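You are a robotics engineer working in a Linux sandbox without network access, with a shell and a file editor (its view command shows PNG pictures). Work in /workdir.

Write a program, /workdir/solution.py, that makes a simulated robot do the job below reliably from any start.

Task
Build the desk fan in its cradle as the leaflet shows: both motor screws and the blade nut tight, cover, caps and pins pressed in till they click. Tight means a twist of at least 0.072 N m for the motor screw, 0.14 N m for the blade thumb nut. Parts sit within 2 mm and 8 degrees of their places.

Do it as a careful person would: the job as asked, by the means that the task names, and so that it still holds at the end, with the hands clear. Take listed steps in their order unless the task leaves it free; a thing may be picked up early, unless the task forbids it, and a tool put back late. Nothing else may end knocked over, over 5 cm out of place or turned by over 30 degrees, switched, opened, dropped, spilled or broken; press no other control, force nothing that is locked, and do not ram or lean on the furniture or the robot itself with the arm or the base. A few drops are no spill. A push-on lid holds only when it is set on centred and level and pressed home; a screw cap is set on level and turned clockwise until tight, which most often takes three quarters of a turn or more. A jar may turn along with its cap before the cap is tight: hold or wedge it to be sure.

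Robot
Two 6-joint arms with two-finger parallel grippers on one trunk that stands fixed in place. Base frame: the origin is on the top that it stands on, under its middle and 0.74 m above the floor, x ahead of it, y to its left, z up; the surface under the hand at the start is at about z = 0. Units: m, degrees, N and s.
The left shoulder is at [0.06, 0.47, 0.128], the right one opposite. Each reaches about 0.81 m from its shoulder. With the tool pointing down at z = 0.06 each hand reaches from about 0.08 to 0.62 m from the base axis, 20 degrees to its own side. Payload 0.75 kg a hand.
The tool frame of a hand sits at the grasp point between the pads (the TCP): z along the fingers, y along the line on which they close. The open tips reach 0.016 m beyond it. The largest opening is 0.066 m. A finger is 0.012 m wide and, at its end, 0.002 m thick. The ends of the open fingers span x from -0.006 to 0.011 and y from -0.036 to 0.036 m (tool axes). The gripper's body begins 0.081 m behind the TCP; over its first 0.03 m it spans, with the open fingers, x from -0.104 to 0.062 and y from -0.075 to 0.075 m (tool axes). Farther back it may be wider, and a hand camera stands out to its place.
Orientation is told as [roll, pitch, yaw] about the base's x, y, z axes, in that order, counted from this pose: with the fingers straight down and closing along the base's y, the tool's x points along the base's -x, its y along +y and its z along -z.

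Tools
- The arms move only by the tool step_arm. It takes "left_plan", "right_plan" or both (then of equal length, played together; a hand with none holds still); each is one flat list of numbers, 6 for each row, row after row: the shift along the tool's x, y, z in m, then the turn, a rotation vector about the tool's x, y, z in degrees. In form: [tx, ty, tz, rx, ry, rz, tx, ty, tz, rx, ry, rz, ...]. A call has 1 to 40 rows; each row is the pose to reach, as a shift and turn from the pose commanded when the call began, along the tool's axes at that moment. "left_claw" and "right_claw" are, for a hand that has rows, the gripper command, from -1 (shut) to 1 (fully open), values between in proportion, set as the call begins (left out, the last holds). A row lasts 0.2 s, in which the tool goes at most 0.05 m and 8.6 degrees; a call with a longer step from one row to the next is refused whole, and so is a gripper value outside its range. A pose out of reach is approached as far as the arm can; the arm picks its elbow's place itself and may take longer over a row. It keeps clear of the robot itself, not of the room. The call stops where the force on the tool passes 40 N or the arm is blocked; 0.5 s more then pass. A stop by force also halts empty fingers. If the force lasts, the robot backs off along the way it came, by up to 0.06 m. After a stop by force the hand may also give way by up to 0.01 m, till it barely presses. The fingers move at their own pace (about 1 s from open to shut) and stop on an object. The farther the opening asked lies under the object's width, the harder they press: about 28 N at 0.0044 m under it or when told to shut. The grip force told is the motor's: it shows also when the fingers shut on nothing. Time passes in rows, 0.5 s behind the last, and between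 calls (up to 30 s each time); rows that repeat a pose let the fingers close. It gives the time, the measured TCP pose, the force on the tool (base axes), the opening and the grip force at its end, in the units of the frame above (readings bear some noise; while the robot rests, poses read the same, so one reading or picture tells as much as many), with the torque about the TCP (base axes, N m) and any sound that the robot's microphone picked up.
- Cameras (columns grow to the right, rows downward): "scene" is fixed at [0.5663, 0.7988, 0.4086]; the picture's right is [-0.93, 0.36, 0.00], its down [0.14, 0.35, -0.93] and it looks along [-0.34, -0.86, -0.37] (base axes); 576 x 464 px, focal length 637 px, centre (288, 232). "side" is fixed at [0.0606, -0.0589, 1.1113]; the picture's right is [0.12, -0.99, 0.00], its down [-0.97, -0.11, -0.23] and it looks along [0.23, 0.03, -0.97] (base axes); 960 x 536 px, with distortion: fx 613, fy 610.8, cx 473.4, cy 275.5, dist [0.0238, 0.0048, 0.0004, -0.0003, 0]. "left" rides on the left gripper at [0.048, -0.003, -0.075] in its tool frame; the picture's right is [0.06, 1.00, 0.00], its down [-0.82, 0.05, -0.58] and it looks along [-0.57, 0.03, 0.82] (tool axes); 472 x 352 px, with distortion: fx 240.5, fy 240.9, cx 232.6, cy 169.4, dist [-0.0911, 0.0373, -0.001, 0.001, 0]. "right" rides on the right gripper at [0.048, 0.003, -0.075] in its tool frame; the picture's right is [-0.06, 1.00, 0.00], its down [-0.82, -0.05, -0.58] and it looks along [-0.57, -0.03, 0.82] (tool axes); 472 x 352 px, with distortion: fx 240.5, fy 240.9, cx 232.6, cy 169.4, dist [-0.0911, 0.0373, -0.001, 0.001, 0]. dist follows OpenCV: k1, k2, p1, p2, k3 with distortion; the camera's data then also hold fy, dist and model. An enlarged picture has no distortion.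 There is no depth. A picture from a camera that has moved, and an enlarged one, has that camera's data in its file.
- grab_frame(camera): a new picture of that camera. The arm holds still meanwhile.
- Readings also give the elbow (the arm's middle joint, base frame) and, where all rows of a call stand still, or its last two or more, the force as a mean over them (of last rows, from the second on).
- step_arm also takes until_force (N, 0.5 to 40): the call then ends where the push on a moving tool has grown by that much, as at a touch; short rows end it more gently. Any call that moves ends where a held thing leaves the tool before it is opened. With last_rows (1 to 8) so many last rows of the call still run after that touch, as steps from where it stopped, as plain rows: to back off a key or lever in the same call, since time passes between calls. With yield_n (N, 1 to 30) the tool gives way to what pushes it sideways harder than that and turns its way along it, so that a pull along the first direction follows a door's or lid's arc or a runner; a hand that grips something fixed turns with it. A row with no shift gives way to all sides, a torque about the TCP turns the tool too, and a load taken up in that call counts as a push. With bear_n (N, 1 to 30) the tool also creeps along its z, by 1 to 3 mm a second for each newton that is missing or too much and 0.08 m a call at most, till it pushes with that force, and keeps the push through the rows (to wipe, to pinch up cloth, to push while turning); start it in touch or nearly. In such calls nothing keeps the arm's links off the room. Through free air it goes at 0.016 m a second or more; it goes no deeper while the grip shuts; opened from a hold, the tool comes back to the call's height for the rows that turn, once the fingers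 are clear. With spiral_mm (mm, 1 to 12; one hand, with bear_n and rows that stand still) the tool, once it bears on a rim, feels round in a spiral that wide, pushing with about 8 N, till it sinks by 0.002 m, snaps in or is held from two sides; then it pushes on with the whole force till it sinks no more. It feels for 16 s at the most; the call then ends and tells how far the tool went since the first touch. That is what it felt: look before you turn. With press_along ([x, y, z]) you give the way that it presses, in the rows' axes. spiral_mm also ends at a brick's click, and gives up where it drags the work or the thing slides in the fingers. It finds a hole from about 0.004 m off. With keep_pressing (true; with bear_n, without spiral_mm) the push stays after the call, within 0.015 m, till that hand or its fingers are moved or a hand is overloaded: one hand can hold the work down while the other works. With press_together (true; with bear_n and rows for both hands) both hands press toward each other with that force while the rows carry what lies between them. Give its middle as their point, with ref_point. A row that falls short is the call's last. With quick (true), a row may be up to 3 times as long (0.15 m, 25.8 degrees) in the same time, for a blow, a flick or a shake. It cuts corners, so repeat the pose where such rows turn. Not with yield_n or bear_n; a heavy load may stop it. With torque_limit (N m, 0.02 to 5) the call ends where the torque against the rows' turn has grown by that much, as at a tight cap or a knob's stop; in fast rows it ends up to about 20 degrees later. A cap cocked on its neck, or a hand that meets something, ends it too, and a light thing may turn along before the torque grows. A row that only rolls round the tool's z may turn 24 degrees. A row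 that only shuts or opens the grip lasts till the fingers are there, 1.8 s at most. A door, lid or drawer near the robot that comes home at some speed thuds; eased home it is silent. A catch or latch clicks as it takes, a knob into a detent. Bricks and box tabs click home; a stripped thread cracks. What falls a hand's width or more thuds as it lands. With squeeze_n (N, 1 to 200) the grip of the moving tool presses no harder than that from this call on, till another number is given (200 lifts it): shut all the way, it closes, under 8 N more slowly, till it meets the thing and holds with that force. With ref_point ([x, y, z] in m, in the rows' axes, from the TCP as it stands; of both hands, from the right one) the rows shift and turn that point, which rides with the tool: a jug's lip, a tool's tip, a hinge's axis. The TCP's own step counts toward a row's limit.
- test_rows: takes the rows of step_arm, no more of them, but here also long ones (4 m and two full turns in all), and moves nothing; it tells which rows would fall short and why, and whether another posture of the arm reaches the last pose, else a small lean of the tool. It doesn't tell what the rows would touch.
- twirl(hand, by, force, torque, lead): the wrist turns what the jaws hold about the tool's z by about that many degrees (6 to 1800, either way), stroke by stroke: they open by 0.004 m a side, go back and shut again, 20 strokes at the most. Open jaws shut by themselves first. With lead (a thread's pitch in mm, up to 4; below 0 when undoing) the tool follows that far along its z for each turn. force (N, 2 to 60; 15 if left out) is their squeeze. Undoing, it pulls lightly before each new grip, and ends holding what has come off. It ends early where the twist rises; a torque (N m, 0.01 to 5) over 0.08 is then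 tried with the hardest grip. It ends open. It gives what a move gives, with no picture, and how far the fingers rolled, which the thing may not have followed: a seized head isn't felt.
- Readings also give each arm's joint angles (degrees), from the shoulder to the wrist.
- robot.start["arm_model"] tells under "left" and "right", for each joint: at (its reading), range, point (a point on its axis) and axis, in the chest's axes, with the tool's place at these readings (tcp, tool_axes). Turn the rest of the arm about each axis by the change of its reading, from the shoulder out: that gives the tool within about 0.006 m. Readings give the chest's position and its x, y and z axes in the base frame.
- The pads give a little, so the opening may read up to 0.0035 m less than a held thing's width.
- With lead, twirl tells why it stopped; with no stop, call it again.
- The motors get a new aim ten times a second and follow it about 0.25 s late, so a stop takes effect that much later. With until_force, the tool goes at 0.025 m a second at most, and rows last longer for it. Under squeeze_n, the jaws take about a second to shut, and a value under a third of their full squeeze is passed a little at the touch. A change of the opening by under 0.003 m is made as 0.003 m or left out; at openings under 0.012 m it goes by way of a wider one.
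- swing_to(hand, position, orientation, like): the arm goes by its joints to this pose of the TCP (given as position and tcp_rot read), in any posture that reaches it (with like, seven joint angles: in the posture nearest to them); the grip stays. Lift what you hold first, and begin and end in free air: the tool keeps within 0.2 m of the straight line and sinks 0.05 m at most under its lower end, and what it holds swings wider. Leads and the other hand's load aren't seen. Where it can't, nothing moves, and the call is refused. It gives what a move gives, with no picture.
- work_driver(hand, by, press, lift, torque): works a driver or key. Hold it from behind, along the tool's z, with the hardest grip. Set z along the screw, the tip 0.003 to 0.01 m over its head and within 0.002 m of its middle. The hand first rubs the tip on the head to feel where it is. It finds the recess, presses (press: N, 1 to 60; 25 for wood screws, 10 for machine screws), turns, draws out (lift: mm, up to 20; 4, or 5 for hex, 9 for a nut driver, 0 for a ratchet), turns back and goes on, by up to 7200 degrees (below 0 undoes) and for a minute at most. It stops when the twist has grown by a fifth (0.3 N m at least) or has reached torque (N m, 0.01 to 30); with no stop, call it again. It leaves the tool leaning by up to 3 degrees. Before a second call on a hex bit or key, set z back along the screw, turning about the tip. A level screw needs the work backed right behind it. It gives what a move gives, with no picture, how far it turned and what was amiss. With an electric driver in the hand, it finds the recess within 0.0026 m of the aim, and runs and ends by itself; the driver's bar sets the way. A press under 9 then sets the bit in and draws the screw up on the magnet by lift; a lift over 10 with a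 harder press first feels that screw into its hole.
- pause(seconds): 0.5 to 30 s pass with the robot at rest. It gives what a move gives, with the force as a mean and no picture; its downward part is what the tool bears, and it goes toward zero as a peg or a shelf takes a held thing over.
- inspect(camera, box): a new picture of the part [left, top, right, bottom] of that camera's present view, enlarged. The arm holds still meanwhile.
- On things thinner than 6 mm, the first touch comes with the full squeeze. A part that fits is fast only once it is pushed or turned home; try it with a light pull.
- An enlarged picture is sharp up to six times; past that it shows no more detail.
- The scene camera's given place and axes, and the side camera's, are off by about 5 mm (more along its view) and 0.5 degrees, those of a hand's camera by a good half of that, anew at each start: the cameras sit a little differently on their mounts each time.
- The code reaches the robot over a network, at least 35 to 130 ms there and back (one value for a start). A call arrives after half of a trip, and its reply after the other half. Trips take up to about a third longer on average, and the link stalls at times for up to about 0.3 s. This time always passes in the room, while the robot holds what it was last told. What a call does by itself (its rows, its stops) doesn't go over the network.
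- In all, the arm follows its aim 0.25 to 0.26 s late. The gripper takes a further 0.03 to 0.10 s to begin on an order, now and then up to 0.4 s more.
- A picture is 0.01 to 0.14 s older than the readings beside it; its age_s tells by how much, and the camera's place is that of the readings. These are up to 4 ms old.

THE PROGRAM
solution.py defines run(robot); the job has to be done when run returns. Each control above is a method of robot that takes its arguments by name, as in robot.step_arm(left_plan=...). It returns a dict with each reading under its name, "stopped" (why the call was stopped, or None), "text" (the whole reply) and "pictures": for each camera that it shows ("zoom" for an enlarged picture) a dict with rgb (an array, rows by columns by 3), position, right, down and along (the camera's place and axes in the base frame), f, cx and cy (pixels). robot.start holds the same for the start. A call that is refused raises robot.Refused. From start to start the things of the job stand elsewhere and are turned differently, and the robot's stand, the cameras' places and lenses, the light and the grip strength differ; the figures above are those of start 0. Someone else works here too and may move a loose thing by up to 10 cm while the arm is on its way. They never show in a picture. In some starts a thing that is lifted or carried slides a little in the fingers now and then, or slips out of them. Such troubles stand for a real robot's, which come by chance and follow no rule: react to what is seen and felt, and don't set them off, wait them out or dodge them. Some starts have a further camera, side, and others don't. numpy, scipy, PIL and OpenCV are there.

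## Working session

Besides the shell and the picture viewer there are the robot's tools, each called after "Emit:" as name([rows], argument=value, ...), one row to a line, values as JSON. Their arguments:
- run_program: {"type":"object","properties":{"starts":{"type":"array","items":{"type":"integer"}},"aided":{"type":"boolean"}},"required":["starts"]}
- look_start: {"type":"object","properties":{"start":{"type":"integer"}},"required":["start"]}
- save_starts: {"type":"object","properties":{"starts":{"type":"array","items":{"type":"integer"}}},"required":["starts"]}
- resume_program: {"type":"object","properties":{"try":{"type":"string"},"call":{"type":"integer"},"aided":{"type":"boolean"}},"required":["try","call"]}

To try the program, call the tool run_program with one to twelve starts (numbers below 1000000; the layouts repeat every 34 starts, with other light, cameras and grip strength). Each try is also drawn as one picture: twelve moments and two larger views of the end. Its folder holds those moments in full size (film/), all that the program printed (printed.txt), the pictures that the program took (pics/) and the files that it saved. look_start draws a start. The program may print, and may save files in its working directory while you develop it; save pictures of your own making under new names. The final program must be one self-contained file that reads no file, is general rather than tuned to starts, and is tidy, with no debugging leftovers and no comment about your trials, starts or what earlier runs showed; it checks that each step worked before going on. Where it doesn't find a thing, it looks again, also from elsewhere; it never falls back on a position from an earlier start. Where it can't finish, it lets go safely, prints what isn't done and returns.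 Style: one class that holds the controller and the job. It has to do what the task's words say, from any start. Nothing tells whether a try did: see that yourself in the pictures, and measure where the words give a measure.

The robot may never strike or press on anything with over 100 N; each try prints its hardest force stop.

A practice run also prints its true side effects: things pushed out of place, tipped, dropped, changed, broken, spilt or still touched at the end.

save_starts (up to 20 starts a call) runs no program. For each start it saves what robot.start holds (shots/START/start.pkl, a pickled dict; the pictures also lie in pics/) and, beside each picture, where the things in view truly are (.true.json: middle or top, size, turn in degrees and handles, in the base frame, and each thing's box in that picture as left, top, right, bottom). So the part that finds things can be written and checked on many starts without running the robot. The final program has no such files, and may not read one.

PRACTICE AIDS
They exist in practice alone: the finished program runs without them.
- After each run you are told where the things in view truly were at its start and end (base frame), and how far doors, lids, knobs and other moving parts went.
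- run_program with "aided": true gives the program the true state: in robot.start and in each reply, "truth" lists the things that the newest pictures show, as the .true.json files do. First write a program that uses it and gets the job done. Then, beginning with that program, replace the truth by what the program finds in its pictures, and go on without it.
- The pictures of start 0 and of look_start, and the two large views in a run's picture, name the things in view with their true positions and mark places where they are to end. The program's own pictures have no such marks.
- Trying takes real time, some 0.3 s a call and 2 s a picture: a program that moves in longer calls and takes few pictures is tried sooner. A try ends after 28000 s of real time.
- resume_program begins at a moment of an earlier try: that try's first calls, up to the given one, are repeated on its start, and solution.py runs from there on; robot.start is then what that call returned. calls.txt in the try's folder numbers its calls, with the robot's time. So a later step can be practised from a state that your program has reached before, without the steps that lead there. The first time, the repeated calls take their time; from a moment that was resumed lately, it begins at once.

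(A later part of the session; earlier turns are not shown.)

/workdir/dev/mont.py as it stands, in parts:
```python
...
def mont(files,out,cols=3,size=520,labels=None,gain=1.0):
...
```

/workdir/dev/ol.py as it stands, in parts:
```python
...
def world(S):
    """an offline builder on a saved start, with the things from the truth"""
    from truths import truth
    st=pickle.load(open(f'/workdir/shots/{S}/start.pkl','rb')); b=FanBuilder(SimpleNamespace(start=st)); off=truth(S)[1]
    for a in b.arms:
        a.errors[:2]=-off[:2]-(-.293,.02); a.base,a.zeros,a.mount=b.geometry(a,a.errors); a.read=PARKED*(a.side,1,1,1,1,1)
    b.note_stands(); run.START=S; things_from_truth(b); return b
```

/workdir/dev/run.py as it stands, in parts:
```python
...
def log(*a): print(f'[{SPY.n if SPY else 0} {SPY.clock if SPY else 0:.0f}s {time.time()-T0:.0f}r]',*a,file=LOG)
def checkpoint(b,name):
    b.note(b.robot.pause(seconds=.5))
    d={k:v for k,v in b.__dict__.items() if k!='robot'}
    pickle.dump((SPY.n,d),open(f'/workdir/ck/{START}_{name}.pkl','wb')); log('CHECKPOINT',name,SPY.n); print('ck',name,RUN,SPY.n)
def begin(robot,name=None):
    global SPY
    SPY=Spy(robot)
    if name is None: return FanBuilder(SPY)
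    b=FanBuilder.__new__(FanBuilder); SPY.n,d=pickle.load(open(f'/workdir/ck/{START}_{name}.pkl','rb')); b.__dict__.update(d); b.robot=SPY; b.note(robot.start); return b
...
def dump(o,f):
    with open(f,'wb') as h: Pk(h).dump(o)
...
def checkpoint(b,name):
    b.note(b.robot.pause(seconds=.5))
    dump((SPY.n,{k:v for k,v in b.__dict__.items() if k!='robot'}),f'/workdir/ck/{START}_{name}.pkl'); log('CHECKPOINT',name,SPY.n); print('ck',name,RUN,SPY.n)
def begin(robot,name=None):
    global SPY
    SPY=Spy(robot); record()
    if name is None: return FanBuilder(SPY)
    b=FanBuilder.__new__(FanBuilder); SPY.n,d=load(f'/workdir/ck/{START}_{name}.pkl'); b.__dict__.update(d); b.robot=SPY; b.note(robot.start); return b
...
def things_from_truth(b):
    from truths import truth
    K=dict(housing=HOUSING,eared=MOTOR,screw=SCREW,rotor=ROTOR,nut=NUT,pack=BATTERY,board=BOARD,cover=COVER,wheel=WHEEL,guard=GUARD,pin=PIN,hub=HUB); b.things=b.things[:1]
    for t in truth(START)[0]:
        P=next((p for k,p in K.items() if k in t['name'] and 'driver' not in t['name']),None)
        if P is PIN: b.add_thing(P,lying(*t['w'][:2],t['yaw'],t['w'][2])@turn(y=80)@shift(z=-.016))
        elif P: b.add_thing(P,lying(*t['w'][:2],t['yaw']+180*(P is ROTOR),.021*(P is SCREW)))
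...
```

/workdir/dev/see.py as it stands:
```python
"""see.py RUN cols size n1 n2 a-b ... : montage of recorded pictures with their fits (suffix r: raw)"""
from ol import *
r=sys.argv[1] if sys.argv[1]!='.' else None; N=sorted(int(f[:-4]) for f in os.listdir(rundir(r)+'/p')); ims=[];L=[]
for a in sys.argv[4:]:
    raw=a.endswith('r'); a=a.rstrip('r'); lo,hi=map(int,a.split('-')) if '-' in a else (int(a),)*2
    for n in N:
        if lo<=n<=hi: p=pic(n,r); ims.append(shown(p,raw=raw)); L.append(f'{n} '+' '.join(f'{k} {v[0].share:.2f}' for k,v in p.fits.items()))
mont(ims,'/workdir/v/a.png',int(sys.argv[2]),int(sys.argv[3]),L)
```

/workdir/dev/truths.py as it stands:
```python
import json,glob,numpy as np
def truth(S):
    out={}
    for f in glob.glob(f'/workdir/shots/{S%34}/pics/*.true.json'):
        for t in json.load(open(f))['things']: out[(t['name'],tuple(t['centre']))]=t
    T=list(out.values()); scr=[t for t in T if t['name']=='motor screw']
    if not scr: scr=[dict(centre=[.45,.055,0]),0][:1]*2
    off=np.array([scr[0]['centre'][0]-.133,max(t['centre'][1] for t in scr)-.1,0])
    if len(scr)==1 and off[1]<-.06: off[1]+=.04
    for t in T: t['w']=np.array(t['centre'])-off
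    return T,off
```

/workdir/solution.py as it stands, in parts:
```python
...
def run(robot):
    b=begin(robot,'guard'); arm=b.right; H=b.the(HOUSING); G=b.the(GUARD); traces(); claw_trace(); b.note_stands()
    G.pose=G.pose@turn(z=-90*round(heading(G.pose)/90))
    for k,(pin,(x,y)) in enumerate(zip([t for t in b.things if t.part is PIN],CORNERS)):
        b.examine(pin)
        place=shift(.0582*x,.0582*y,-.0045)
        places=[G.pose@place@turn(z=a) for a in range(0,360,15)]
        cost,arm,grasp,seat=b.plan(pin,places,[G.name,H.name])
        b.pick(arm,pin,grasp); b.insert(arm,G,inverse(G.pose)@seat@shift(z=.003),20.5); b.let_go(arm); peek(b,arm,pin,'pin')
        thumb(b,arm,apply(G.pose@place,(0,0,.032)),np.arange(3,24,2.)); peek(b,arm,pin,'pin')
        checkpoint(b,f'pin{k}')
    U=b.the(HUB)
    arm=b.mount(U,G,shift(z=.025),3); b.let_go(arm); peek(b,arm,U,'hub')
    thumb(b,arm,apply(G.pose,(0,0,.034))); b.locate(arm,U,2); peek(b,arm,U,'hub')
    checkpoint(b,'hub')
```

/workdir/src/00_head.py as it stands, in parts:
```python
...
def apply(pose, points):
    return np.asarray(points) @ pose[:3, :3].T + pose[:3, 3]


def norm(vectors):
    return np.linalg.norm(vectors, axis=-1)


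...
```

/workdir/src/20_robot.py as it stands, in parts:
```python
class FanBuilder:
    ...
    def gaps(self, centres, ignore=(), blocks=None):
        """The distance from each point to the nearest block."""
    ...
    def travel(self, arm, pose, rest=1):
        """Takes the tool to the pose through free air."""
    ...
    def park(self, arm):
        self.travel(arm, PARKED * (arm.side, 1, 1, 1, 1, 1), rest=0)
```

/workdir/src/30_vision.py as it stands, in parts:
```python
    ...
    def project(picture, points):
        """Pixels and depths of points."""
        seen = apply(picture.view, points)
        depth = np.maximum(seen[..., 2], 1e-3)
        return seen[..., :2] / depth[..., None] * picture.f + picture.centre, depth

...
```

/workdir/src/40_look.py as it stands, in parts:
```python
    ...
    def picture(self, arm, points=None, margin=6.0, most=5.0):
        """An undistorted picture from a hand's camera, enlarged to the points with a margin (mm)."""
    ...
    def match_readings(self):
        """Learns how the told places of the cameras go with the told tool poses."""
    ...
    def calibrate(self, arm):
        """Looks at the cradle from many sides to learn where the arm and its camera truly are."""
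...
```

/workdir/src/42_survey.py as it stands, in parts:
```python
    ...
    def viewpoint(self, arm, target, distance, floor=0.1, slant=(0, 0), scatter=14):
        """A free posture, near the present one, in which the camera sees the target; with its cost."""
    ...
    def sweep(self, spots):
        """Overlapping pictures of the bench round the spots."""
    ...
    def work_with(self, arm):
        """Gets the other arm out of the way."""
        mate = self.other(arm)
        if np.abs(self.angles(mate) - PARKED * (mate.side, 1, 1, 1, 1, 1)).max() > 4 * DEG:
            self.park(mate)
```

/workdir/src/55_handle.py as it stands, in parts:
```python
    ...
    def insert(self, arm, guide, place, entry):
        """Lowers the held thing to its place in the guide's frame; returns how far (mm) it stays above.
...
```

```bash
cd /workdir; dev/py <<'E'
from truths import truth
for S in range(24):
    b=world(S); out=[]
    for t,tt in zip([t for t in b.things if t.part is PIN],[t for t in truth(S)[0] if 'pin' in t['name']]):
        m=apply(t.pose,PIN.model.middle); 
        pts=apply(t.pose,np.array([(0,0,z) for z in (0,.016,.028)]))
        g={n:b.gaps(pts*(1,1,0),blocks=bl).min()/MM for n,bl in b.blocks.items() if n!=t.name and n!='plate'}
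        n=min(g,key=g.get)
        if g[n]<22 or tt['w'][2]>.0065 or abs(tt['tilt']-80)>4: out.append(f"({m[0]/MM:.0f},{m[1]/MM:.0f},{tt['w'][2]/MM:.0f}) y{tt['yaw']:.0f} t{tt['tilt']} {n.split()[0][:6] if 'push' not in n else 'pin'}:{g[n]:.0f}")
    print(S,*out,sep=' | ')
E
```

```text
0 | (91,-24,5) y146 t80 rack:13 | (-6,-51,13) y-54 t80 bracke:56 | (15,42,13) y149 t80 bracke:55 | (122,-56,11) y-13 t80 rack:-6
1 | (160,-97,8) y115 t95 rack:6 | (99,14,5) y-124 t80 rack:9
2 | (148,166,5) y151 t80 pin:11 | (151,-122,8) y-153 t64 rack:4 | (147,201,5) y-89 t80 pin:13
3 | (76,-124,5) y-103 t80 bracke:3 | (24,61,13) y-44 t80 bracke:39 | (198,-313,5) y-68 t80 rotor:21
4 | (-4,-65,13) y67 t80 bracke:36 | (149,210,5) y54 t80 blade:20
5 | (-45,5,13) y-72 t80 motor:51 | (1,-217,5) y-94 t80 pin:8 | (10,-250,5) y-84 t80 pin:2
6 | (229,-316,5) y-104 t80 rotor:-10 | (-51,-62,13) y-55 t80 bracke:21 | (163,111,7) y68 t93 rack:8
7 | (86,-340,16) y-125 t80 hub:-11
8 | (215,-249,5) y-130 t80 leafle:7 | (145,15,11) y175 t80 rack:-6 | (38,3,13) y-121 t80 bracke:57
9 | (102,-5,5) y1 t80 rack:3 | (33,31,13) y88 t80 bracke:45
10 | (-41,-47,13) y-21 t80 bracke:31 | (136,-79,11) y138 t80 rack:-6 | (71,-145,5) y133 t80 speed:19
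11 | (183,344,5) y-105 t80 blade:-2 | (-91,-73,5) y-142 t80 bracke:5 | (28,61,13) y64 t80 bracke:29 | (90,3,5) y-165 t80 rack:12
12 | (146,-290,9) y179 t100 rotor:-10 | (15,14,13) y16 t80 bracke:68
13 | (-29,-23,13) y-118 t80 pin:39 | (-89,79,5) y-16 t80 bracke:-0 | (-3,71,13) y-137 t80 bracke:37
14 | (185,-237,5) y-46 t80 leafle:21 | (111,7,5) y166 t80 rack:-6 | (5,-59,13) y-122 t80 bracke:50 | (34,51,13) y46 t80 bracke:30
15 | (5,2,13) y100 t80 pin:35 | (-17,-50,13) y124 t80 pin:39 | (-2,-139,5) y-71 t80 front:-0
16 | (139,-314,5) y157 t80 rotor:15 | (-40,2,13) y-142 t80 bracke:67 | (-51,125,5) y66 t80 bracke:4
17 | (-72,-123,5) y-110 t80 bracke:1 | (220,-257,5) y-102 t80 leafle:12
18 | (0,12,13) y-139 t80 bracke:75 | (165,-122,5) y147 t80 rack:6 | (232,-299,11) y-174 t63 rotor:-10 | (185,-320,5) y82 t80 rotor:15
19 | (-106,94,5) y-140 t80 bracke:16 | (-20,-18,13) y116 t80 pin:49 | (-38,-81,13) y-46 t80 bracke:15
20 | (149,-131,5) y-45 t80 rack:2
21 | (60,73,13) y-164 t80 bracke:-3 | (102,72,16) y116 t180 rack:8
22 | (168,-406,5) y-98 t80 rotor:15
23 | (15,39,13) y-61 t80 bracke:58 | (164,-116,7) y71 t93 rack:15 | (38,-352,5) y98 t80 front:19
```

```bash
cd /workdir; sed -i 's/zip(\[t for t in b.things if t.part is PIN\],CORNERS)/zip([t for t in b.things if t.part is PIN][:0:-1],CORNERS)/; s/        b.pick(arm,pin,grasp); b.insert/        if arm is None: continue\n        b.pick(arm,pin,grasp); b.insert/' solution.py
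```

```text
(no output)
```

Emit:
resume_program(try="047_start5", call=628, aided=true)

```text
start 5: the program ran to its end; ended at 914 s after 8 calls; force stops 0; side effects: none; picture: runs/049_start5/film.png
truly, at the start (base frame, m): desk fan housing middle [0.185, 0.204, 0.024], turned 61.0 degrees; eared motor middle [0.203, -0.015, 0.023], turned 95.0 degrees; fan rotor middle [0.533, -0.358, 0.005], turned 110.0 degrees; battery pack middle [0.549, 0.274, 0.009], turned 50.0 degrees; speed board middle [0.397, -0.226, 0.014], turned -54.0 degrees; front guard middle [0.136, -0.197, 0.014], turned -141.0 degrees; motor screw middle [0.45, 0.055, 0.03], turned 0.0 degrees; motor screw middle [0.45, 0.015, 0.03], turned 0.0 degrees; push pin middle [0.272, -0.04, 0.013], turned -72.0 degrees; push pin middle [0.318, -0.262, 0.005], turned -94.0 degrees; push pin middle [0.453, -0.278, 0.005], turned 177.0 degrees; push pin middle [0.327, -0.295, 0.005], turned -84.0 degrees; blade thumb nut middle [0.446, 0.133, 0.007], turned 83.0 degrees; battery cover middle [0.208, -0.532, 0.01], turned -120.0 degrees; speed wheel cap middle [0.359, -0.491, 0.007], turned -148.0 degrees; hub cap middle [0.348, -0.405, 0.005], turned -113.0 degrees
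truly, at the end (base frame, m): desk fan housing middle [0.316, -0.045, 0.032], turned 0.0 degrees; eared motor middle [0.316, -0.017, 0.034], turned 0.0 degrees; fan rotor middle [0.314, -0.017, 0.043], turned 23.0 degrees; front guard middle [0.316, -0.017, 0.063], turned 0.0 degrees; motor screw middle [0.45, 0.015, 0.03], turned 0.0 degrees; push pin middle [0.137, -0.046, 0.005], turned -89.0 degrees; push pin middle [0.318, -0.262, 0.005], turned -94.0 degrees; push pin middle [0.453, -0.278, 0.005], turned 177.0 degrees; push pin middle [0.327, -0.295, 0.005], turned -84.0 degrees; blade thumb nut middle [0.316, -0.017, 0.055], turned 90.0 degrees; battery cover middle [0.316, -0.116, 0.059], turned 0.0 degrees; speed wheel cap middle [0.354, -0.118, 0.076], turned -180.0 degrees; hub cap middle [0.348, -0.405, 0.005], turned -113.0 degrees; electric cross screwdriver middle [0.31, 0.382, 0.159], turned 0.0 degrees; way bar (green end pushed in: it drives in; red: o middle [0.311, 0.376, 0.109], slid to 0.005 (shut -0.005, open 0.005); electric cross screwdriver shaft middle [0.312, 0.38, 0.055], turned to -3044.3 degrees (shut 0.0, open 360.0)
truly, parts that move: way bar (green end pushed in: it drives in; red: o slides from -5 (shut) to 5 (open) mm: 5 at the start, 5 to 5 on the way, 5 at the end; electric cross screwdriver shaft turns from 0 (shut) to 360 (open) degrees: -3044.3 at the start, -3044.3 to -3044.3 on the way, -3044.3 at the end
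Traceback (most recent call last):
  File "/workdir/dev/run.py", line 88, in run
    try: fn(robot)
  File "solution.py", line 16, in run
    b.examine(pin)
  File "/workdir/dev/run.py", line 82, in g
    r=f(s,*a,**k); log(name,*show(s,r,*a,**k)); return r
  File "fan", line 1055, in examine
    raise Moved("a push pin isn't where it was")
run.Moved: a push pin isn't where it was
```

```bash
cd /workdir; dev/lg 170 | grep -v 'settle' | cut -c1-200
```

```text
[632 903s 4r] examine push pin 11 [  26.49 -248.31    2.28] tilt 82 share 0.64 n 191 moved
[632 903s 4r] plan push pin 11 inf None
[636 914s 9r] Traceback (most recent call last):
  File "/workdir/dev/run.py", line 88, in run
    try: fn(robot)
  File "solution.py", line 16, in run
    b.examine(pin)
  File "/workdir/dev/run.py", line 82, in g
    r=f(s,*a,**k); log(name,*show(s,r,*a,**k)); return r
  File "fan", line 1055, in examine
    raise Moved("a push pin isn't where it was")
run.Moved: a push pin isn't where it was
```

```bash
cd /workdir/dev; python3 see.py . 4 420 629-636
```

```text
(no output)
```

View /workdir/v/a.png

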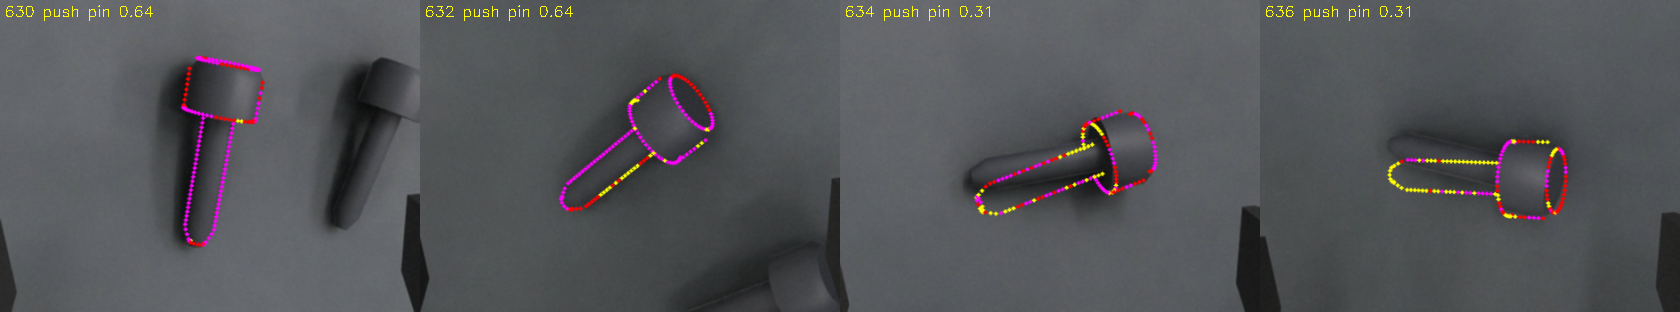

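```bash
cd /workdir; dev/py <<'E'
ims=[];g=[]
for n in (630,632,634,636):
    p=pic(n); im=p.image; h,w=im.shape[:2]; print(im.shape,p.f,np.median(im.reshape(-1,3),0))
    c=B.project(p,apply(p.fits['push pin'][0].pose,(0,0,.016)))[0].astype(int); cr=im[max(c[1]-130,0):c[1]+130,max(c[0]-130,0):c[0]+130]
    ims.append(np.clip((cr-20)*2.6,0,255).astype(np.uint8)[:,:,::-1].copy())
    y=cv2.GaussianBlur(cr.mean(2),(0,0),1.); m=np.hypot(cv2.Sobel(y,5,1,0),cv2.Sobel(y,5,0,1))/4; g.append(np.repeat(np.clip(m*30,0,255).astype(np.uint8)[...,None],3,2))
mont(ims+g,'/workdir/v/a.png',4,380)
E
```

```text
(351, 472, 3) 974.5 [81. 83. 86.]
(351, 472, 3) 1004.5 [65. 68. 69.]
(351, 472, 3) 980.6 [77. 79. 82.]
(351, 472, 3) 950.1 [66. 68. 70.]
```

View /workdir/v/a.png

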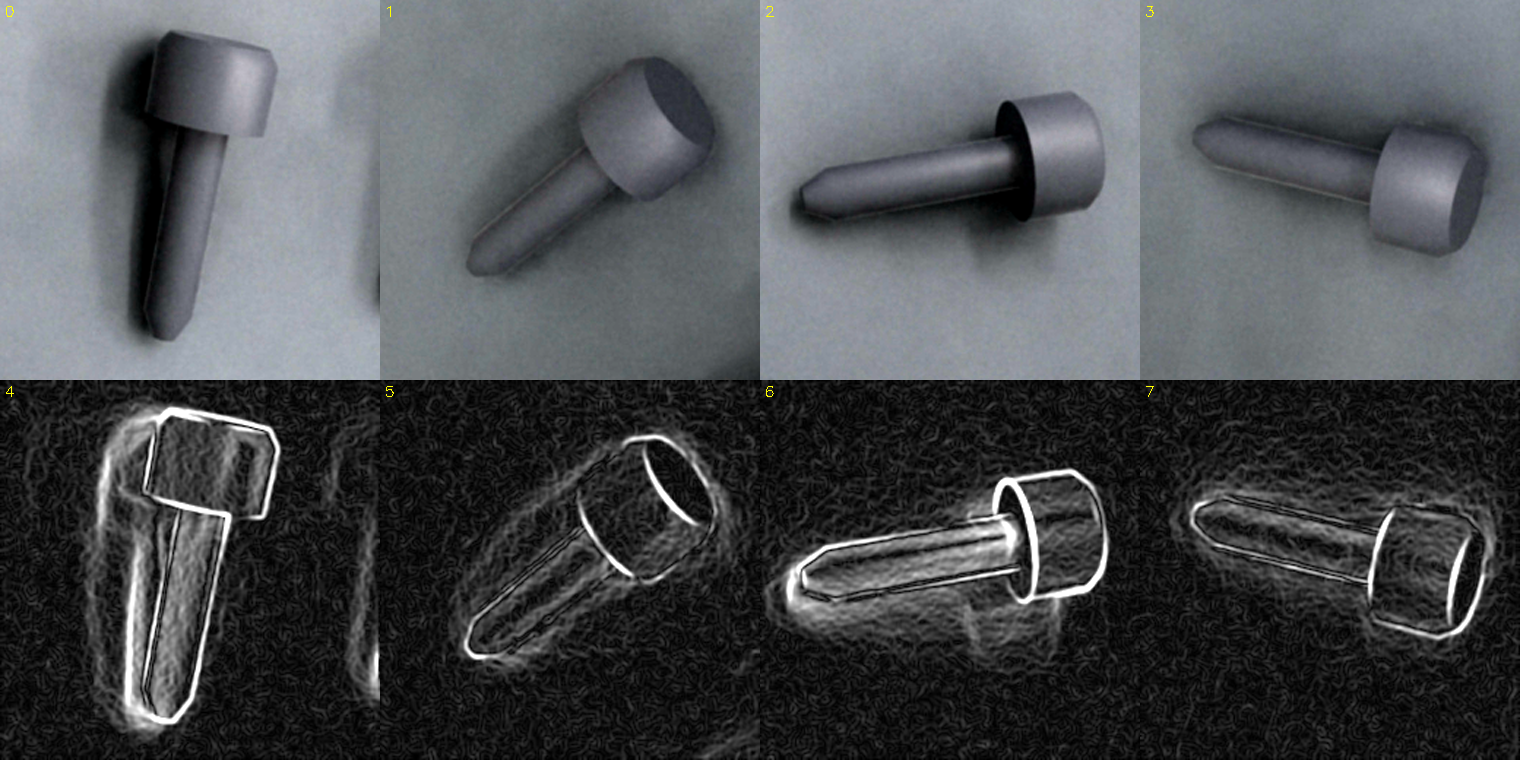

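```bash
cd /workdir
cat > solution.py <<'E'
import sys; sys.path.insert(0,'/workdir/dev')
from run import *
import run as R
def pack(p):
    q=SimpleNamespace(**p.__dict__); q.image=np.clip(p.image+.5,0,255).astype(np.uint8); q.fits={}; return q
@guarded
def run(robot):
    from truths import truth
    b=begin(robot); S=R.START
    b.park(b.right); b.match_readings(); b.calibrate(b.left); b.park(b.left); b.calibrate(b.right)
    checkpoint(b,'cal')
    P=b.sweep(SPOTS); log('swept',len(P)); pickle.dump([pack(p) for p in P],open(f'/workdir/data/sv{S}.pkl','wb'))
    checkpoint(b,'swept')
    things_from_truth(b); out=[]
    for t in [t for t in truth(S)[0] if 'pin' in t['name']]:
        m=t['w']; arm=min(b.arms,key=lambda a:norm(a.base[:2,3]-m[:2])); b.work_with(arm); ps=[]
        for slant in ((12,22),(12,-22),(0,0)):
            _,goal=b.viewpoint(arm,m,.15,.06,slant,7)
            if goal is not None: b.travel(arm,goal,rest=3); ps.append(pack(b.picture(arm,[m],30)))
        out.append((t,ps)); log('pin',m,len(ps))
    pickle.dump(out,open(f'/workdir/data/pins{S}.pkl','wb'))
E
```

```text
(no output)
```

Emit:
run_program(starts=[7,10,12,18,21,1,6,9])

```text
start 7: the program ran to its end; ended at 326 s after 154 calls; force stops 0; side effects: none; picture: runs/050_start7/film.png
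truly, at the start (base frame, m): desk fan housing middle [0.124, 0.182, 0.024], turned 119.0 degrees; eared motor middle [0.558, 0.288, 0.023], turned 123.0 degrees; fan rotor middle [0.535, -0.413, 0.005], turned -104.0 degrees; battery pack middle [0.388, 0.213, 0.009], turned -7.0 degrees; speed board middle [0.366, -0.286, 0.014], turned 156.0 degrees; front guard middle [0.197, -0.253, 0.014], turned 180.0 degrees; motor screw middle [0.45, 0.055, 0.03], turned 0.0 degrees; push pin middle [0.334, 0.169, 0.005], turned -44.0 degrees; push pin middle [0.5, -0.32, 0.005], turned 47.0 degrees; push pin middle [0.405, 0.155, 0.005], turned 95.0 degrees; push pin middle [0.403, -0.385, 0.016], turned -125.0 degrees; blade thumb nut middle [0.32, 0.252, 0.007], turned -161.0 degrees; battery cover middle [0.265, -0.422, 0.01], turned 147.0 degrees; speed wheel cap middle [0.319, -0.542, 0.007], turned 106.0 degrees; hub cap middle [0.407, -0.386, 0.005], turned -126.0 degrees; electric cross screwdriver middle [0.312, 0.379, 0.159], turned 0.0 degrees
truly, at the end (base frame, m): desk fan housing middle [0.124, 0.182, 0.024], turned 119.0 degrees; eared motor middle [0.558, 0.288, 0.023], turned 123.0 degrees; fan rotor middle [0.535, -0.413, 0.005], turned -104.0 degrees; battery pack middle [0.388, 0.213, 0.009], turned -7.0 degrees; speed board middle [0.366, -0.286, 0.014], turned 156.0 degrees; front guard middle [0.197, -0.253, 0.014], turned 180.0 degrees; motor screw middle [0.45, 0.055, 0.03], turned 0.0 degrees; push pin middle [0.334, 0.169, 0.005], turned -44.0 degrees; push pin middle [0.5, -0.32, 0.005], turned 47.0 degrees; push pin middle [0.405, 0.155, 0.005], turned 95.0 degrees; push pin middle [0.403, -0.385, 0.016], turned -125.0 degrees; blade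 thumb nut middle [0.32, 0.252, 0.007], turned -161.0 degrees; battery cover middle [0.265, -0.422, 0.01], turned 147.0 degrees; speed wheel cap middle [0.319, -0.542, 0.007], turned 106.0 degrees; hub cap middle [0.407, -0.386, 0.005], turned -126.0 degrees; electric cross screwdriver middle [0.312, 0.379, 0.159], turned 0.0 degrees
truly, parts that move: way bar (green end pushed in: it drives in; red: o slides from -5 (shut) to 5 (open) mm: 5 at the start, 5 to 5 on the way, 5 at the end
ck cal 050_start7 77
ck swept 050_start7 126

start 10: the program ran to its end; ended at 322 s after 151 calls; force stops 0; side effects: none; picture: runs/050_start10/film.png
truly, at the start (base frame, m): desk fan housing middle [0.111, 0.178, 0.024], turned 55.0 degrees; eared motor middle [0.297, 0.148, 0.023], turned 138.0 degrees; fan rotor middle [0.567, -0.328, 0.005], turned 7.0 degrees; battery pack middle [0.492, 0.356, 0.009], turned 68.0 degrees; speed board middle [0.445, -0.206, 0.014], turned 27.0 degrees; front guard middle [0.249, -0.258, 0.014], turned 151.0 degrees; motor screw middle [0.45, 0.055, 0.03], turned 0.0 degrees; push pin middle [0.276, -0.092, 0.013], turned -21.0 degrees; push pin middle [0.453, -0.124, 0.011], turned 138.0 degrees; push pin middle [0.482, -0.378, 0.005], turned -120.0 degrees; push pin middle [0.388, -0.19, 0.005], turned 133.0 degrees; blade thumb nut middle [0.397, 0.255, 0.007], turned 118.0 degrees; battery cover middle [0.306, -0.412, 0.01], turned -4.0 degrees; speed wheel cap middle [0.437, -0.565, 0.007], turned -23.0 degrees; hub cap middle [0.188, -0.44, 0.005], turned 81.0 degrees; electric cross screwdriver middle [0.314, 0.383, 0.159], turned -9.0 degrees
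truly, at the end (base frame, m): desk fan housing middle [0.111, 0.178, 0.024], turned 55.0 degrees; eared motor middle [0.297, 0.148, 0.023], turned 138.0 degrees; fan rotor middle [0.567, -0.328, 0.005], turned 7.0 degrees; battery pack middle [0.492, 0.356, 0.009], turned 68.0 degrees; speed board middle [0.445, -0.206, 0.014], turned 27.0 degrees; front guard middle [0.249, -0.258, 0.014], turned 151.0 degrees; motor screw middle [0.45, 0.055, 0.03], turned 0.0 degrees; push pin middle [0.276, -0.092, 0.013], turned -21.0 degrees; push pin middle [0.453, -0.124, 0.011], turned 138.0 degrees; push pin middle [0.482, -0.378, 0.005], turned -120.0 degrees; push pin middle [0.388, -0.19, 0.005], turned 133.0 degrees; blade thumb nut middle [0.397, 0.255, 0.007], turned 118.0 degrees; battery cover middle [0.306, -0.412, 0.01], turned -4.0 degrees; speed wheel cap middle [0.437, -0.565, 0.007], turned -23.0 degrees; hub cap middle [0.188, -0.44, 0.005], turned 81.0 degrees; electric cross screwdriver middle [0.314, 0.383, 0.159], turned -9.0 degrees
ck cal 050_start10 77
ck swept 050_start10 127

start 12: the program ran to its end; ended at 310 s after 150 calls; force stops 0; side effects: none; picture: runs/050_start12/film.png
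truly, at the start (base frame, m): desk fan housing middle [0.157, 0.159, 0.024], turned -12.0 degrees; eared motor middle [0.389, 0.161, 0.023], turned 23.0 degrees; fan rotor middle [0.491, -0.35, 0.005], turned -3.0 degrees; battery pack middle [0.531, 0.337, 0.009], turned 3.0 degrees; speed board middle [0.562, -0.462, 0.014], turned -160.0 degrees; front guard middle [0.274, -0.26, 0.014], turned -116.0 degrees; motor screw middle [0.45, 0.055, 0.03], turned 0.0 degrees; motor screw middle [0.45, 0.015, 0.03], turned 0.0 degrees; push pin middle [0.463, -0.335, 0.009], turned 179.0 degrees; push pin middle [0.201, -0.105, 0.005], turned 59.0 degrees; push pin middle [0.197, -0.013, 0.005], turned 71.0 degrees; push pin middle [0.332, -0.031, 0.013], turned 16.0 degrees; blade thumb nut middle [0.492, 0.258, 0.007], turned 41.0 degrees; battery cover middle [0.306, -0.41, 0.01], turned 2.0 degrees; speed wheel cap middle [0.315, -0.499, 0.007], turned -62.0 degrees; hub cap middle [0.449, -0.482, 0.005], turned 30.0 degrees
truly, at the end (base frame, m): desk fan housing middle [0.157, 0.159, 0.024], turned -12.0 degrees; eared motor middle [0.389, 0.161, 0.023], turned 23.0 degrees; fan rotor middle [0.491, -0.35, 0.005], turned -3.0 degrees; battery pack middle [0.531, 0.337, 0.009], turned 3.0 degrees; speed board middle [0.562, -0.462, 0.014], turned -160.0 degrees; front guard middle [0.274, -0.26, 0.014], turned -116.0 degrees; motor screw middle [0.45, 0.055, 0.03], turned 0.0 degrees; motor screw middle [0.45, 0.015, 0.03], turned 0.0 degrees; push pin middle [0.463, -0.335, 0.009], turned 179.0 degrees; push pin middle [0.201, -0.105, 0.005], turned 59.0 degrees; push pin middle [0.197, -0.013, 0.005], turned 71.0 degrees; push pin middle [0.332, -0.031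, 0.013], turned 16.0 degrees; blade thumb nut middle [0.492, 0.258, 0.007], turned 41.0 degrees; battery cover middle [0.306, -0.41, 0.01], turned 2.0 degrees; speed wheel cap middle [0.315, -0.499, 0.007], turned -62.0 degrees; hub cap middle [0.449, -0.482, 0.005], turned 30.0 degrees
ck cal 050_start12 76
ck swept 050_start12 126

start 18: the program ran to its end; ended at 362 s after 165 calls; force stops 0; side effects: none; picture: runs/050_start18/film.png
truly, at the start (base frame, m): desk fan housing middle [0.171, 0.22, 0.024], turned 97.0 degrees; eared motor middle [0.407, 0.176, 0.023], turned 85.0 degrees; fan rotor middle [0.58, -0.355, 0.005], turned -40.0 degrees; battery pack middle [0.473, 0.191, 0.009], turned 108.0 degrees; speed board middle [0.097, -0.212, 0.014], turned 18.0 degrees; front guard middle [0.323, -0.27, 0.014], turned 10.0 degrees; motor screw middle [0.45, 0.055, 0.03], turned 0.0 degrees; push pin middle [0.317, -0.033, 0.013], turned -139.0 degrees; push pin middle [0.482, -0.167, 0.005], turned 147.0 degrees; push pin middle [0.549, -0.344, 0.011], turned -174.0 degrees; push pin middle [0.502, -0.365, 0.005], turned 82.0 degrees; blade thumb nut middle [0.324, 0.257, 0.007], turned -172.0 degrees; battery cover middle [0.322, -0.446, 0.01], turned 130.0 degrees; speed wheel cap middle [0.355, -0.579, 0.007], turned -13.0 degrees; hub cap middle [0.199, -0.371, 0.005], turned 81.0 degrees; electric cross screwdriver middle [0.312, 0.379, 0.159], turned 0.0 degrees
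truly, at the end (base frame, m): desk fan housing middle [0.171, 0.22, 0.024], turned 97.0 degrees; eared motor middle [0.407, 0.176, 0.023], turned 85.0 degrees; fan rotor middle [0.58, -0.355, 0.005], turned -40.0 degrees; battery pack middle [0.473, 0.191, 0.009], turned 108.0 degrees; speed board middle [0.097, -0.212, 0.014], turned 18.0 degrees; front guard middle [0.323, -0.27, 0.014], turned 10.0 degrees; motor screw middle [0.45, 0.055, 0.03], turned 0.0 degrees; push pin middle [0.317, -0.033, 0.013], turned -139.0 degrees; push pin middle [0.482, -0.167, 0.005], turned 147.0 degrees; push pin middle [0.549, -0.344, 0.011], turned -174.0 degrees; push pin middle [0.502, -0.365, 0.005], turned 82.0 degrees; blade thumb nut middle [0.324, 0.257, 0.007], turned -172.0 degrees; battery cover middle [0.322, -0.446, 0.01], turned 130.0 degrees; speed wheel cap middle [0.355, -0.579, 0.007], turned -13.0 degrees; hub cap middle [0.199, -0.371, 0.005], turned 81.0 degrees; electric cross screwdriver middle [0.312, 0.379, 0.159], turned 0.0 degrees
truly, parts that move: way bar (green end pushed in: it drives in; red: o slides from -5 (shut) to 5 (open) mm: 5 at the start, 5 to 5 on the way, 5 at the end
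ck cal 050_start18 92
ck swept 050_start18 141

start 21: the program ran to its end; ended at 313 s after 152 calls; force stops 0; side effects: none; picture: runs/050_start21/film.png
truly, at the start (base frame, m): desk fan housing middle [0.149, 0.233, 0.024], turned -81.0 degrees; eared motor middle [0.483, 0.202, 0.023], turned 179.0 degrees; fan rotor middle [0.51, -0.417, 0.005], turned 157.0 degrees; battery pack middle [0.552, 0.329, 0.009], turned -9.0 degrees; speed board middle [0.322, -0.554, 0.014], turned 82.0 degrees; front guard middle [0.294, -0.256, 0.014], turned -93.0 degrees; motor screw middle [0.45, 0.055, 0.03], turned 0.0 degrees; motor screw middle [0.45, 0.015, 0.03], turned 0.0 degrees; push pin middle [0.458, -0.28, 0.005], turned 144.0 degrees; push pin middle [0.44, 0.144, 0.005], turned 153.0 degrees; push pin middle [0.377, 0.028, 0.013], turned -164.0 degrees; push pin middle [0.419, 0.027, 0.016], turned 116.0 degrees; blade thumb nut middle [0.342, 0.142, 0.007], turned -166.0 degrees; battery cover middle [0.302, -0.411, 0.01], turned 9.0 degrees; speed wheel cap middle [0.142, -0.34, 0.007], turned -87.0 degrees; hub cap middle [0.21, -0.493, 0.005], turned -158.0 degrees
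truly, at the end (base frame, m): desk fan housing middle [0.149, 0.233, 0.024], turned -81.0 degrees; eared motor middle [0.483, 0.202, 0.023], turned 179.0 degrees; fan rotor middle [0.51, -0.417, 0.005], turned 157.0 degrees; battery pack middle [0.552, 0.329, 0.009], turned -9.0 degrees; speed board middle [0.322, -0.554, 0.014], turned 82.0 degrees; front guard middle [0.294, -0.256, 0.014], turned -93.0 degrees; motor screw middle [0.45, 0.055, 0.03], turned 0.0 degrees; motor screw middle [0.45, 0.015, 0.03], turned 0.0 degrees; push pin middle [0.458, -0.28, 0.005], turned 144.0 degrees; push pin middle [0.44, 0.144, 0.005], turned 153.0 degrees; push pin middle [0.377, 0.028, 0.013], turned -164.0 degrees; push pin middle [0.419, 0.027, 0.016], turned 116.0 degrees; blade thumb nut middle [0.342, 0.142, 0.007], turned -166.0 degrees; battery cover middle [0.302, -0.411, 0.01], turned 9.0 degrees; speed wheel cap middle [0.142, -0.34, 0.007], turned -87.0 degrees; hub cap middle [0.21, -0.493, 0.005], turned -158.0 degrees
ck cal 050_start21 77
ck swept 050_start21 127

start 1: the program ran to its end; ended at 312 s after 150 calls; force stops 0; side effects: none; picture: runs/050_start1/film.png
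truly, at the start (base frame, m): desk fan housing middle [0.197, 0.221, 0.024], turned -19.0 degrees; eared motor middle [0.348, 0.182, 0.023], turned -71.0 degrees; fan rotor middle [0.57, -0.429, 0.005], turned 65.0 degrees; battery pack middle [0.546, 0.35, 0.009], turned 100.0 degrees; speed board middle [0.336, -0.227, 0.014], turned -30.0 degrees; front guard middle [0.209, -0.287, 0.014], turned -11.0 degrees; push pin middle [0.477, -0.142, 0.008], turned 115.0 degrees; push pin middle [0.188, -0.044, 0.005], turned 44.0 degrees; push pin middle [0.416, -0.031, 0.005], turned -124.0 degrees; push pin middle [0.384, -0.469, 0.005], turned 9.0 degrees; blade thumb nut middle [0.481, 0.251, 0.007], turned -35.0 degrees; battery cover middle [0.238, -0.506, 0.01], turned 38.0 degrees; speed wheel cap middle [0.475, -0.211, 0.007], turned -153.0 degrees; hub cap middle [0.411, -0.257, 0.005], turned -68.0 degrees; electric cross screwdriver middle [0.312, 0.379, 0.159], turned 0.0 degrees; way bar (green end pushed in: it drives in; red: o middle [0.312, 0.374, 0.108], slid to 0.005 (shut -0.005, open 0.005)
truly, at the end (base frame, m): desk fan housing middle [0.197, 0.221, 0.024], turned -19.0 degrees; eared motor middle [0.348, 0.182, 0.023], turned -71.0 degrees; fan rotor middle [0.57, -0.429, 0.005], turned 65.0 degrees; battery pack middle [0.546, 0.35, 0.009], turned 100.0 degrees; speed board middle [0.336, -0.227, 0.014], turned -30.0 degrees; front guard middle [0.209, -0.287, 0.014], turned -11.0 degrees; push pin middle [0.477, -0.142, 0.008], turned 115.0 degrees; push pin middle [0.188, -0.044, 0.005], turned 44.0 degrees; push pin middle [0.416, -0.031, 0.005], turned -124.0 degrees; push pin middle [0.384, -0.469, 0.005], turned 9.0 degrees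; blade thumb nut middle [0.481, 0.251, 0.007], turned -35.0 degrees; battery cover middle [0.238, -0.506, 0.01], turned 38.0 degrees; speed wheel cap middle [0.485, -0.272, 0.007], turned -145.0 degrees; hub cap middle [0.411, -0.257, 0.005], turned -68.0 degrees; electric cross screwdriver middle [0.312, 0.379, 0.159], turned 0.0 degrees; way bar (green end pushed in: it drives in; red: o middle [0.312, 0.374, 0.108], slid to 0.005 (shut -0.005, open 0.005)
truly, parts that move: way bar (green end pushed in: it drives in; red: o slides from -5 (shut) to 5 (open) mm: 5 at the start, 5 to 5 on the way, 5 at the end
ck cal 050_start1 77
ck swept 050_start1 126

start 6: the program ran to its end; ended at 315 s after 151 calls; force stops 0; side effects: none; picture: runs/050_start6/film.png
truly, at the start (base frame, m): desk fan housing middle [0.254, 0.204, 0.024], turned 21.0 degrees; eared motor middle [0.475, 0.242, 0.023], turned -55.0 degrees; fan rotor middle [0.552, -0.421, 0.005], turned 166.0 degrees; battery pack middle [0.518, 0.38, 0.009], turned -119.0 degrees; speed board middle [0.403, -0.409, 0.014], turned -91.0 degrees; front guard middle [0.335, -0.299, 0.014], turned 0.0 degrees; motor screw middle [0.45, 0.055, 0.03], turned 0.0 degrees; motor screw middle [0.45, 0.015, 0.03], turned 0.0 degrees; push pin middle [0.546, -0.361, 0.005], turned -104.0 degrees; push pin middle [0.266, -0.107, 0.013], turned -55.0 degrees; push pin middle [0.51, -0.306, 0.005], turned -153.0 degrees; push pin middle [0.48, 0.066, 0.007], turned 68.0 degrees; blade thumb nut middle [0.598, 0.221, 0.007], turned -79.0 degrees; battery cover middle [0.233, -0.463, 0.01], turned 126.0 degrees; speed wheel cap middle [0.444, -0.285, 0.007], turned -173.0 degrees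; hub cap middle [0.12, -0.175, 0.005], turned 153.0 degrees
truly, at the end (base frame, m): desk fan housing middle [0.254, 0.204, 0.024], turned 21.0 degrees; eared motor middle [0.475, 0.242, 0.023], turned -55.0 degrees; fan rotor middle [0.552, -0.421, 0.005], turned 166.0 degrees; battery pack middle [0.518, 0.38, 0.009], turned -119.0 degrees; speed board middle [0.403, -0.409, 0.014], turned -91.0 degrees; front guard middle [0.335, -0.299, 0.014], turned 0.0 degrees; motor screw middle [0.45, 0.055, 0.03], turned 0.0 degrees; motor screw middle [0.45, 0.015, 0.03], turned 0.0 degrees; push pin middle [0.546, -0.361, 0.005], turned -104.0 degrees; push pin middle [0.266, -0.107, 0.013], turned -55.0 degrees; push pin middle [0.51, -0.306, 0.005], turned -153.0 degrees; push pin middle [0.48, 0.066, 0.007], turned 68.0 degrees; blade thumb nut middle [0.598, 0.221, 0.007], turned -79.0 degrees; battery cover middle [0.233, -0.463, 0.01], turned 126.0 degrees; speed wheel cap middle [0.444, -0.285, 0.007], turned -173.0 degrees; hub cap middle [0.12, -0.175, 0.005], turned 153.0 degrees
ck cal 050_start6 77
ck swept 050_start6 126

start 9: the program ran to its end; ended at 335 s after 153 calls; force stops 0; side effects: none; picture: runs/050_start9/film.png
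truly, at the start (base frame, m): desk fan housing middle [0.209, 0.194, 0.024], turned -156.0 degrees; eared motor middle [0.373, 0.221, 0.023], turned 82.0 degrees; fan rotor middle [0.564, -0.453, 0.005], turned 57.0 degrees; battery pack middle [0.62, 0.205, 0.009], turned -164.0 degrees; speed board middle [0.434, -0.214, 0.014], turned 70.0 degrees; front guard middle [0.165, -0.25, 0.014], turned 78.0 degrees; motor screw middle [0.45, 0.055, 0.03], turned 0.0 degrees; motor screw middle [0.45, 0.015, 0.03], turned 0.0 degrees; push pin middle [0.419, -0.05, 0.005], turned 1.0 degrees; push pin middle [0.2, -0.01, 0.005], turned -106.0 degrees; push pin middle [0.35, -0.014, 0.013], turned 88.0 degrees; push pin middle [0.58, -0.31, 0.005], turned 116.0 degrees; blade thumb nut middle [0.492, 0.166, 0.007], turned -122.0 degrees; battery cover middle [0.204, -0.443, 0.01], turned 97.0 degrees; speed wheel cap middle [0.295, -0.403, 0.007], turned -34.0 degrees; hub cap middle [0.329, -0.306, 0.005], turned 135.0 degrees
truly, at the end (base frame, m): desk fan housing middle [0.209, 0.194, 0.024], turned -156.0 degrees; eared motor middle [0.373, 0.221, 0.023], turned 82.0 degrees; fan rotor middle [0.564, -0.453, 0.005], turned 57.0 degrees; battery pack middle [0.62, 0.205, 0.009], turned -164.0 degrees; speed board middle [0.434, -0.214, 0.014], turned 70.0 degrees; front guard middle [0.165, -0.25, 0.014], turned 78.0 degrees; motor screw middle [0.45, 0.055, 0.03], turned 0.0 degrees; motor screw middle [0.45, 0.015, 0.03], turned 0.0 degrees; push pin middle [0.419, -0.05, 0.005], turned 1.0 degrees; push pin middle [0.107, 0.005, 0.005], turned 83.0 degrees; push pin middle [0.35, -0.014, 0.013], turned 88.0 degrees; push pin middle [0.58, -0.31, 0.005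], turned 116.0 degrees; blade thumb nut middle [0.492, 0.166, 0.007], turned -122.0 degrees; battery cover middle [0.204, -0.443, 0.01], turned 97.0 degrees; speed wheel cap middle [0.295, -0.403, 0.007], turned -34.0 degrees; hub cap middle [0.329, -0.306, 0.005], turned 135.0 degrees
ck cal 050_start9 76
ck swept 050_start9 128
```

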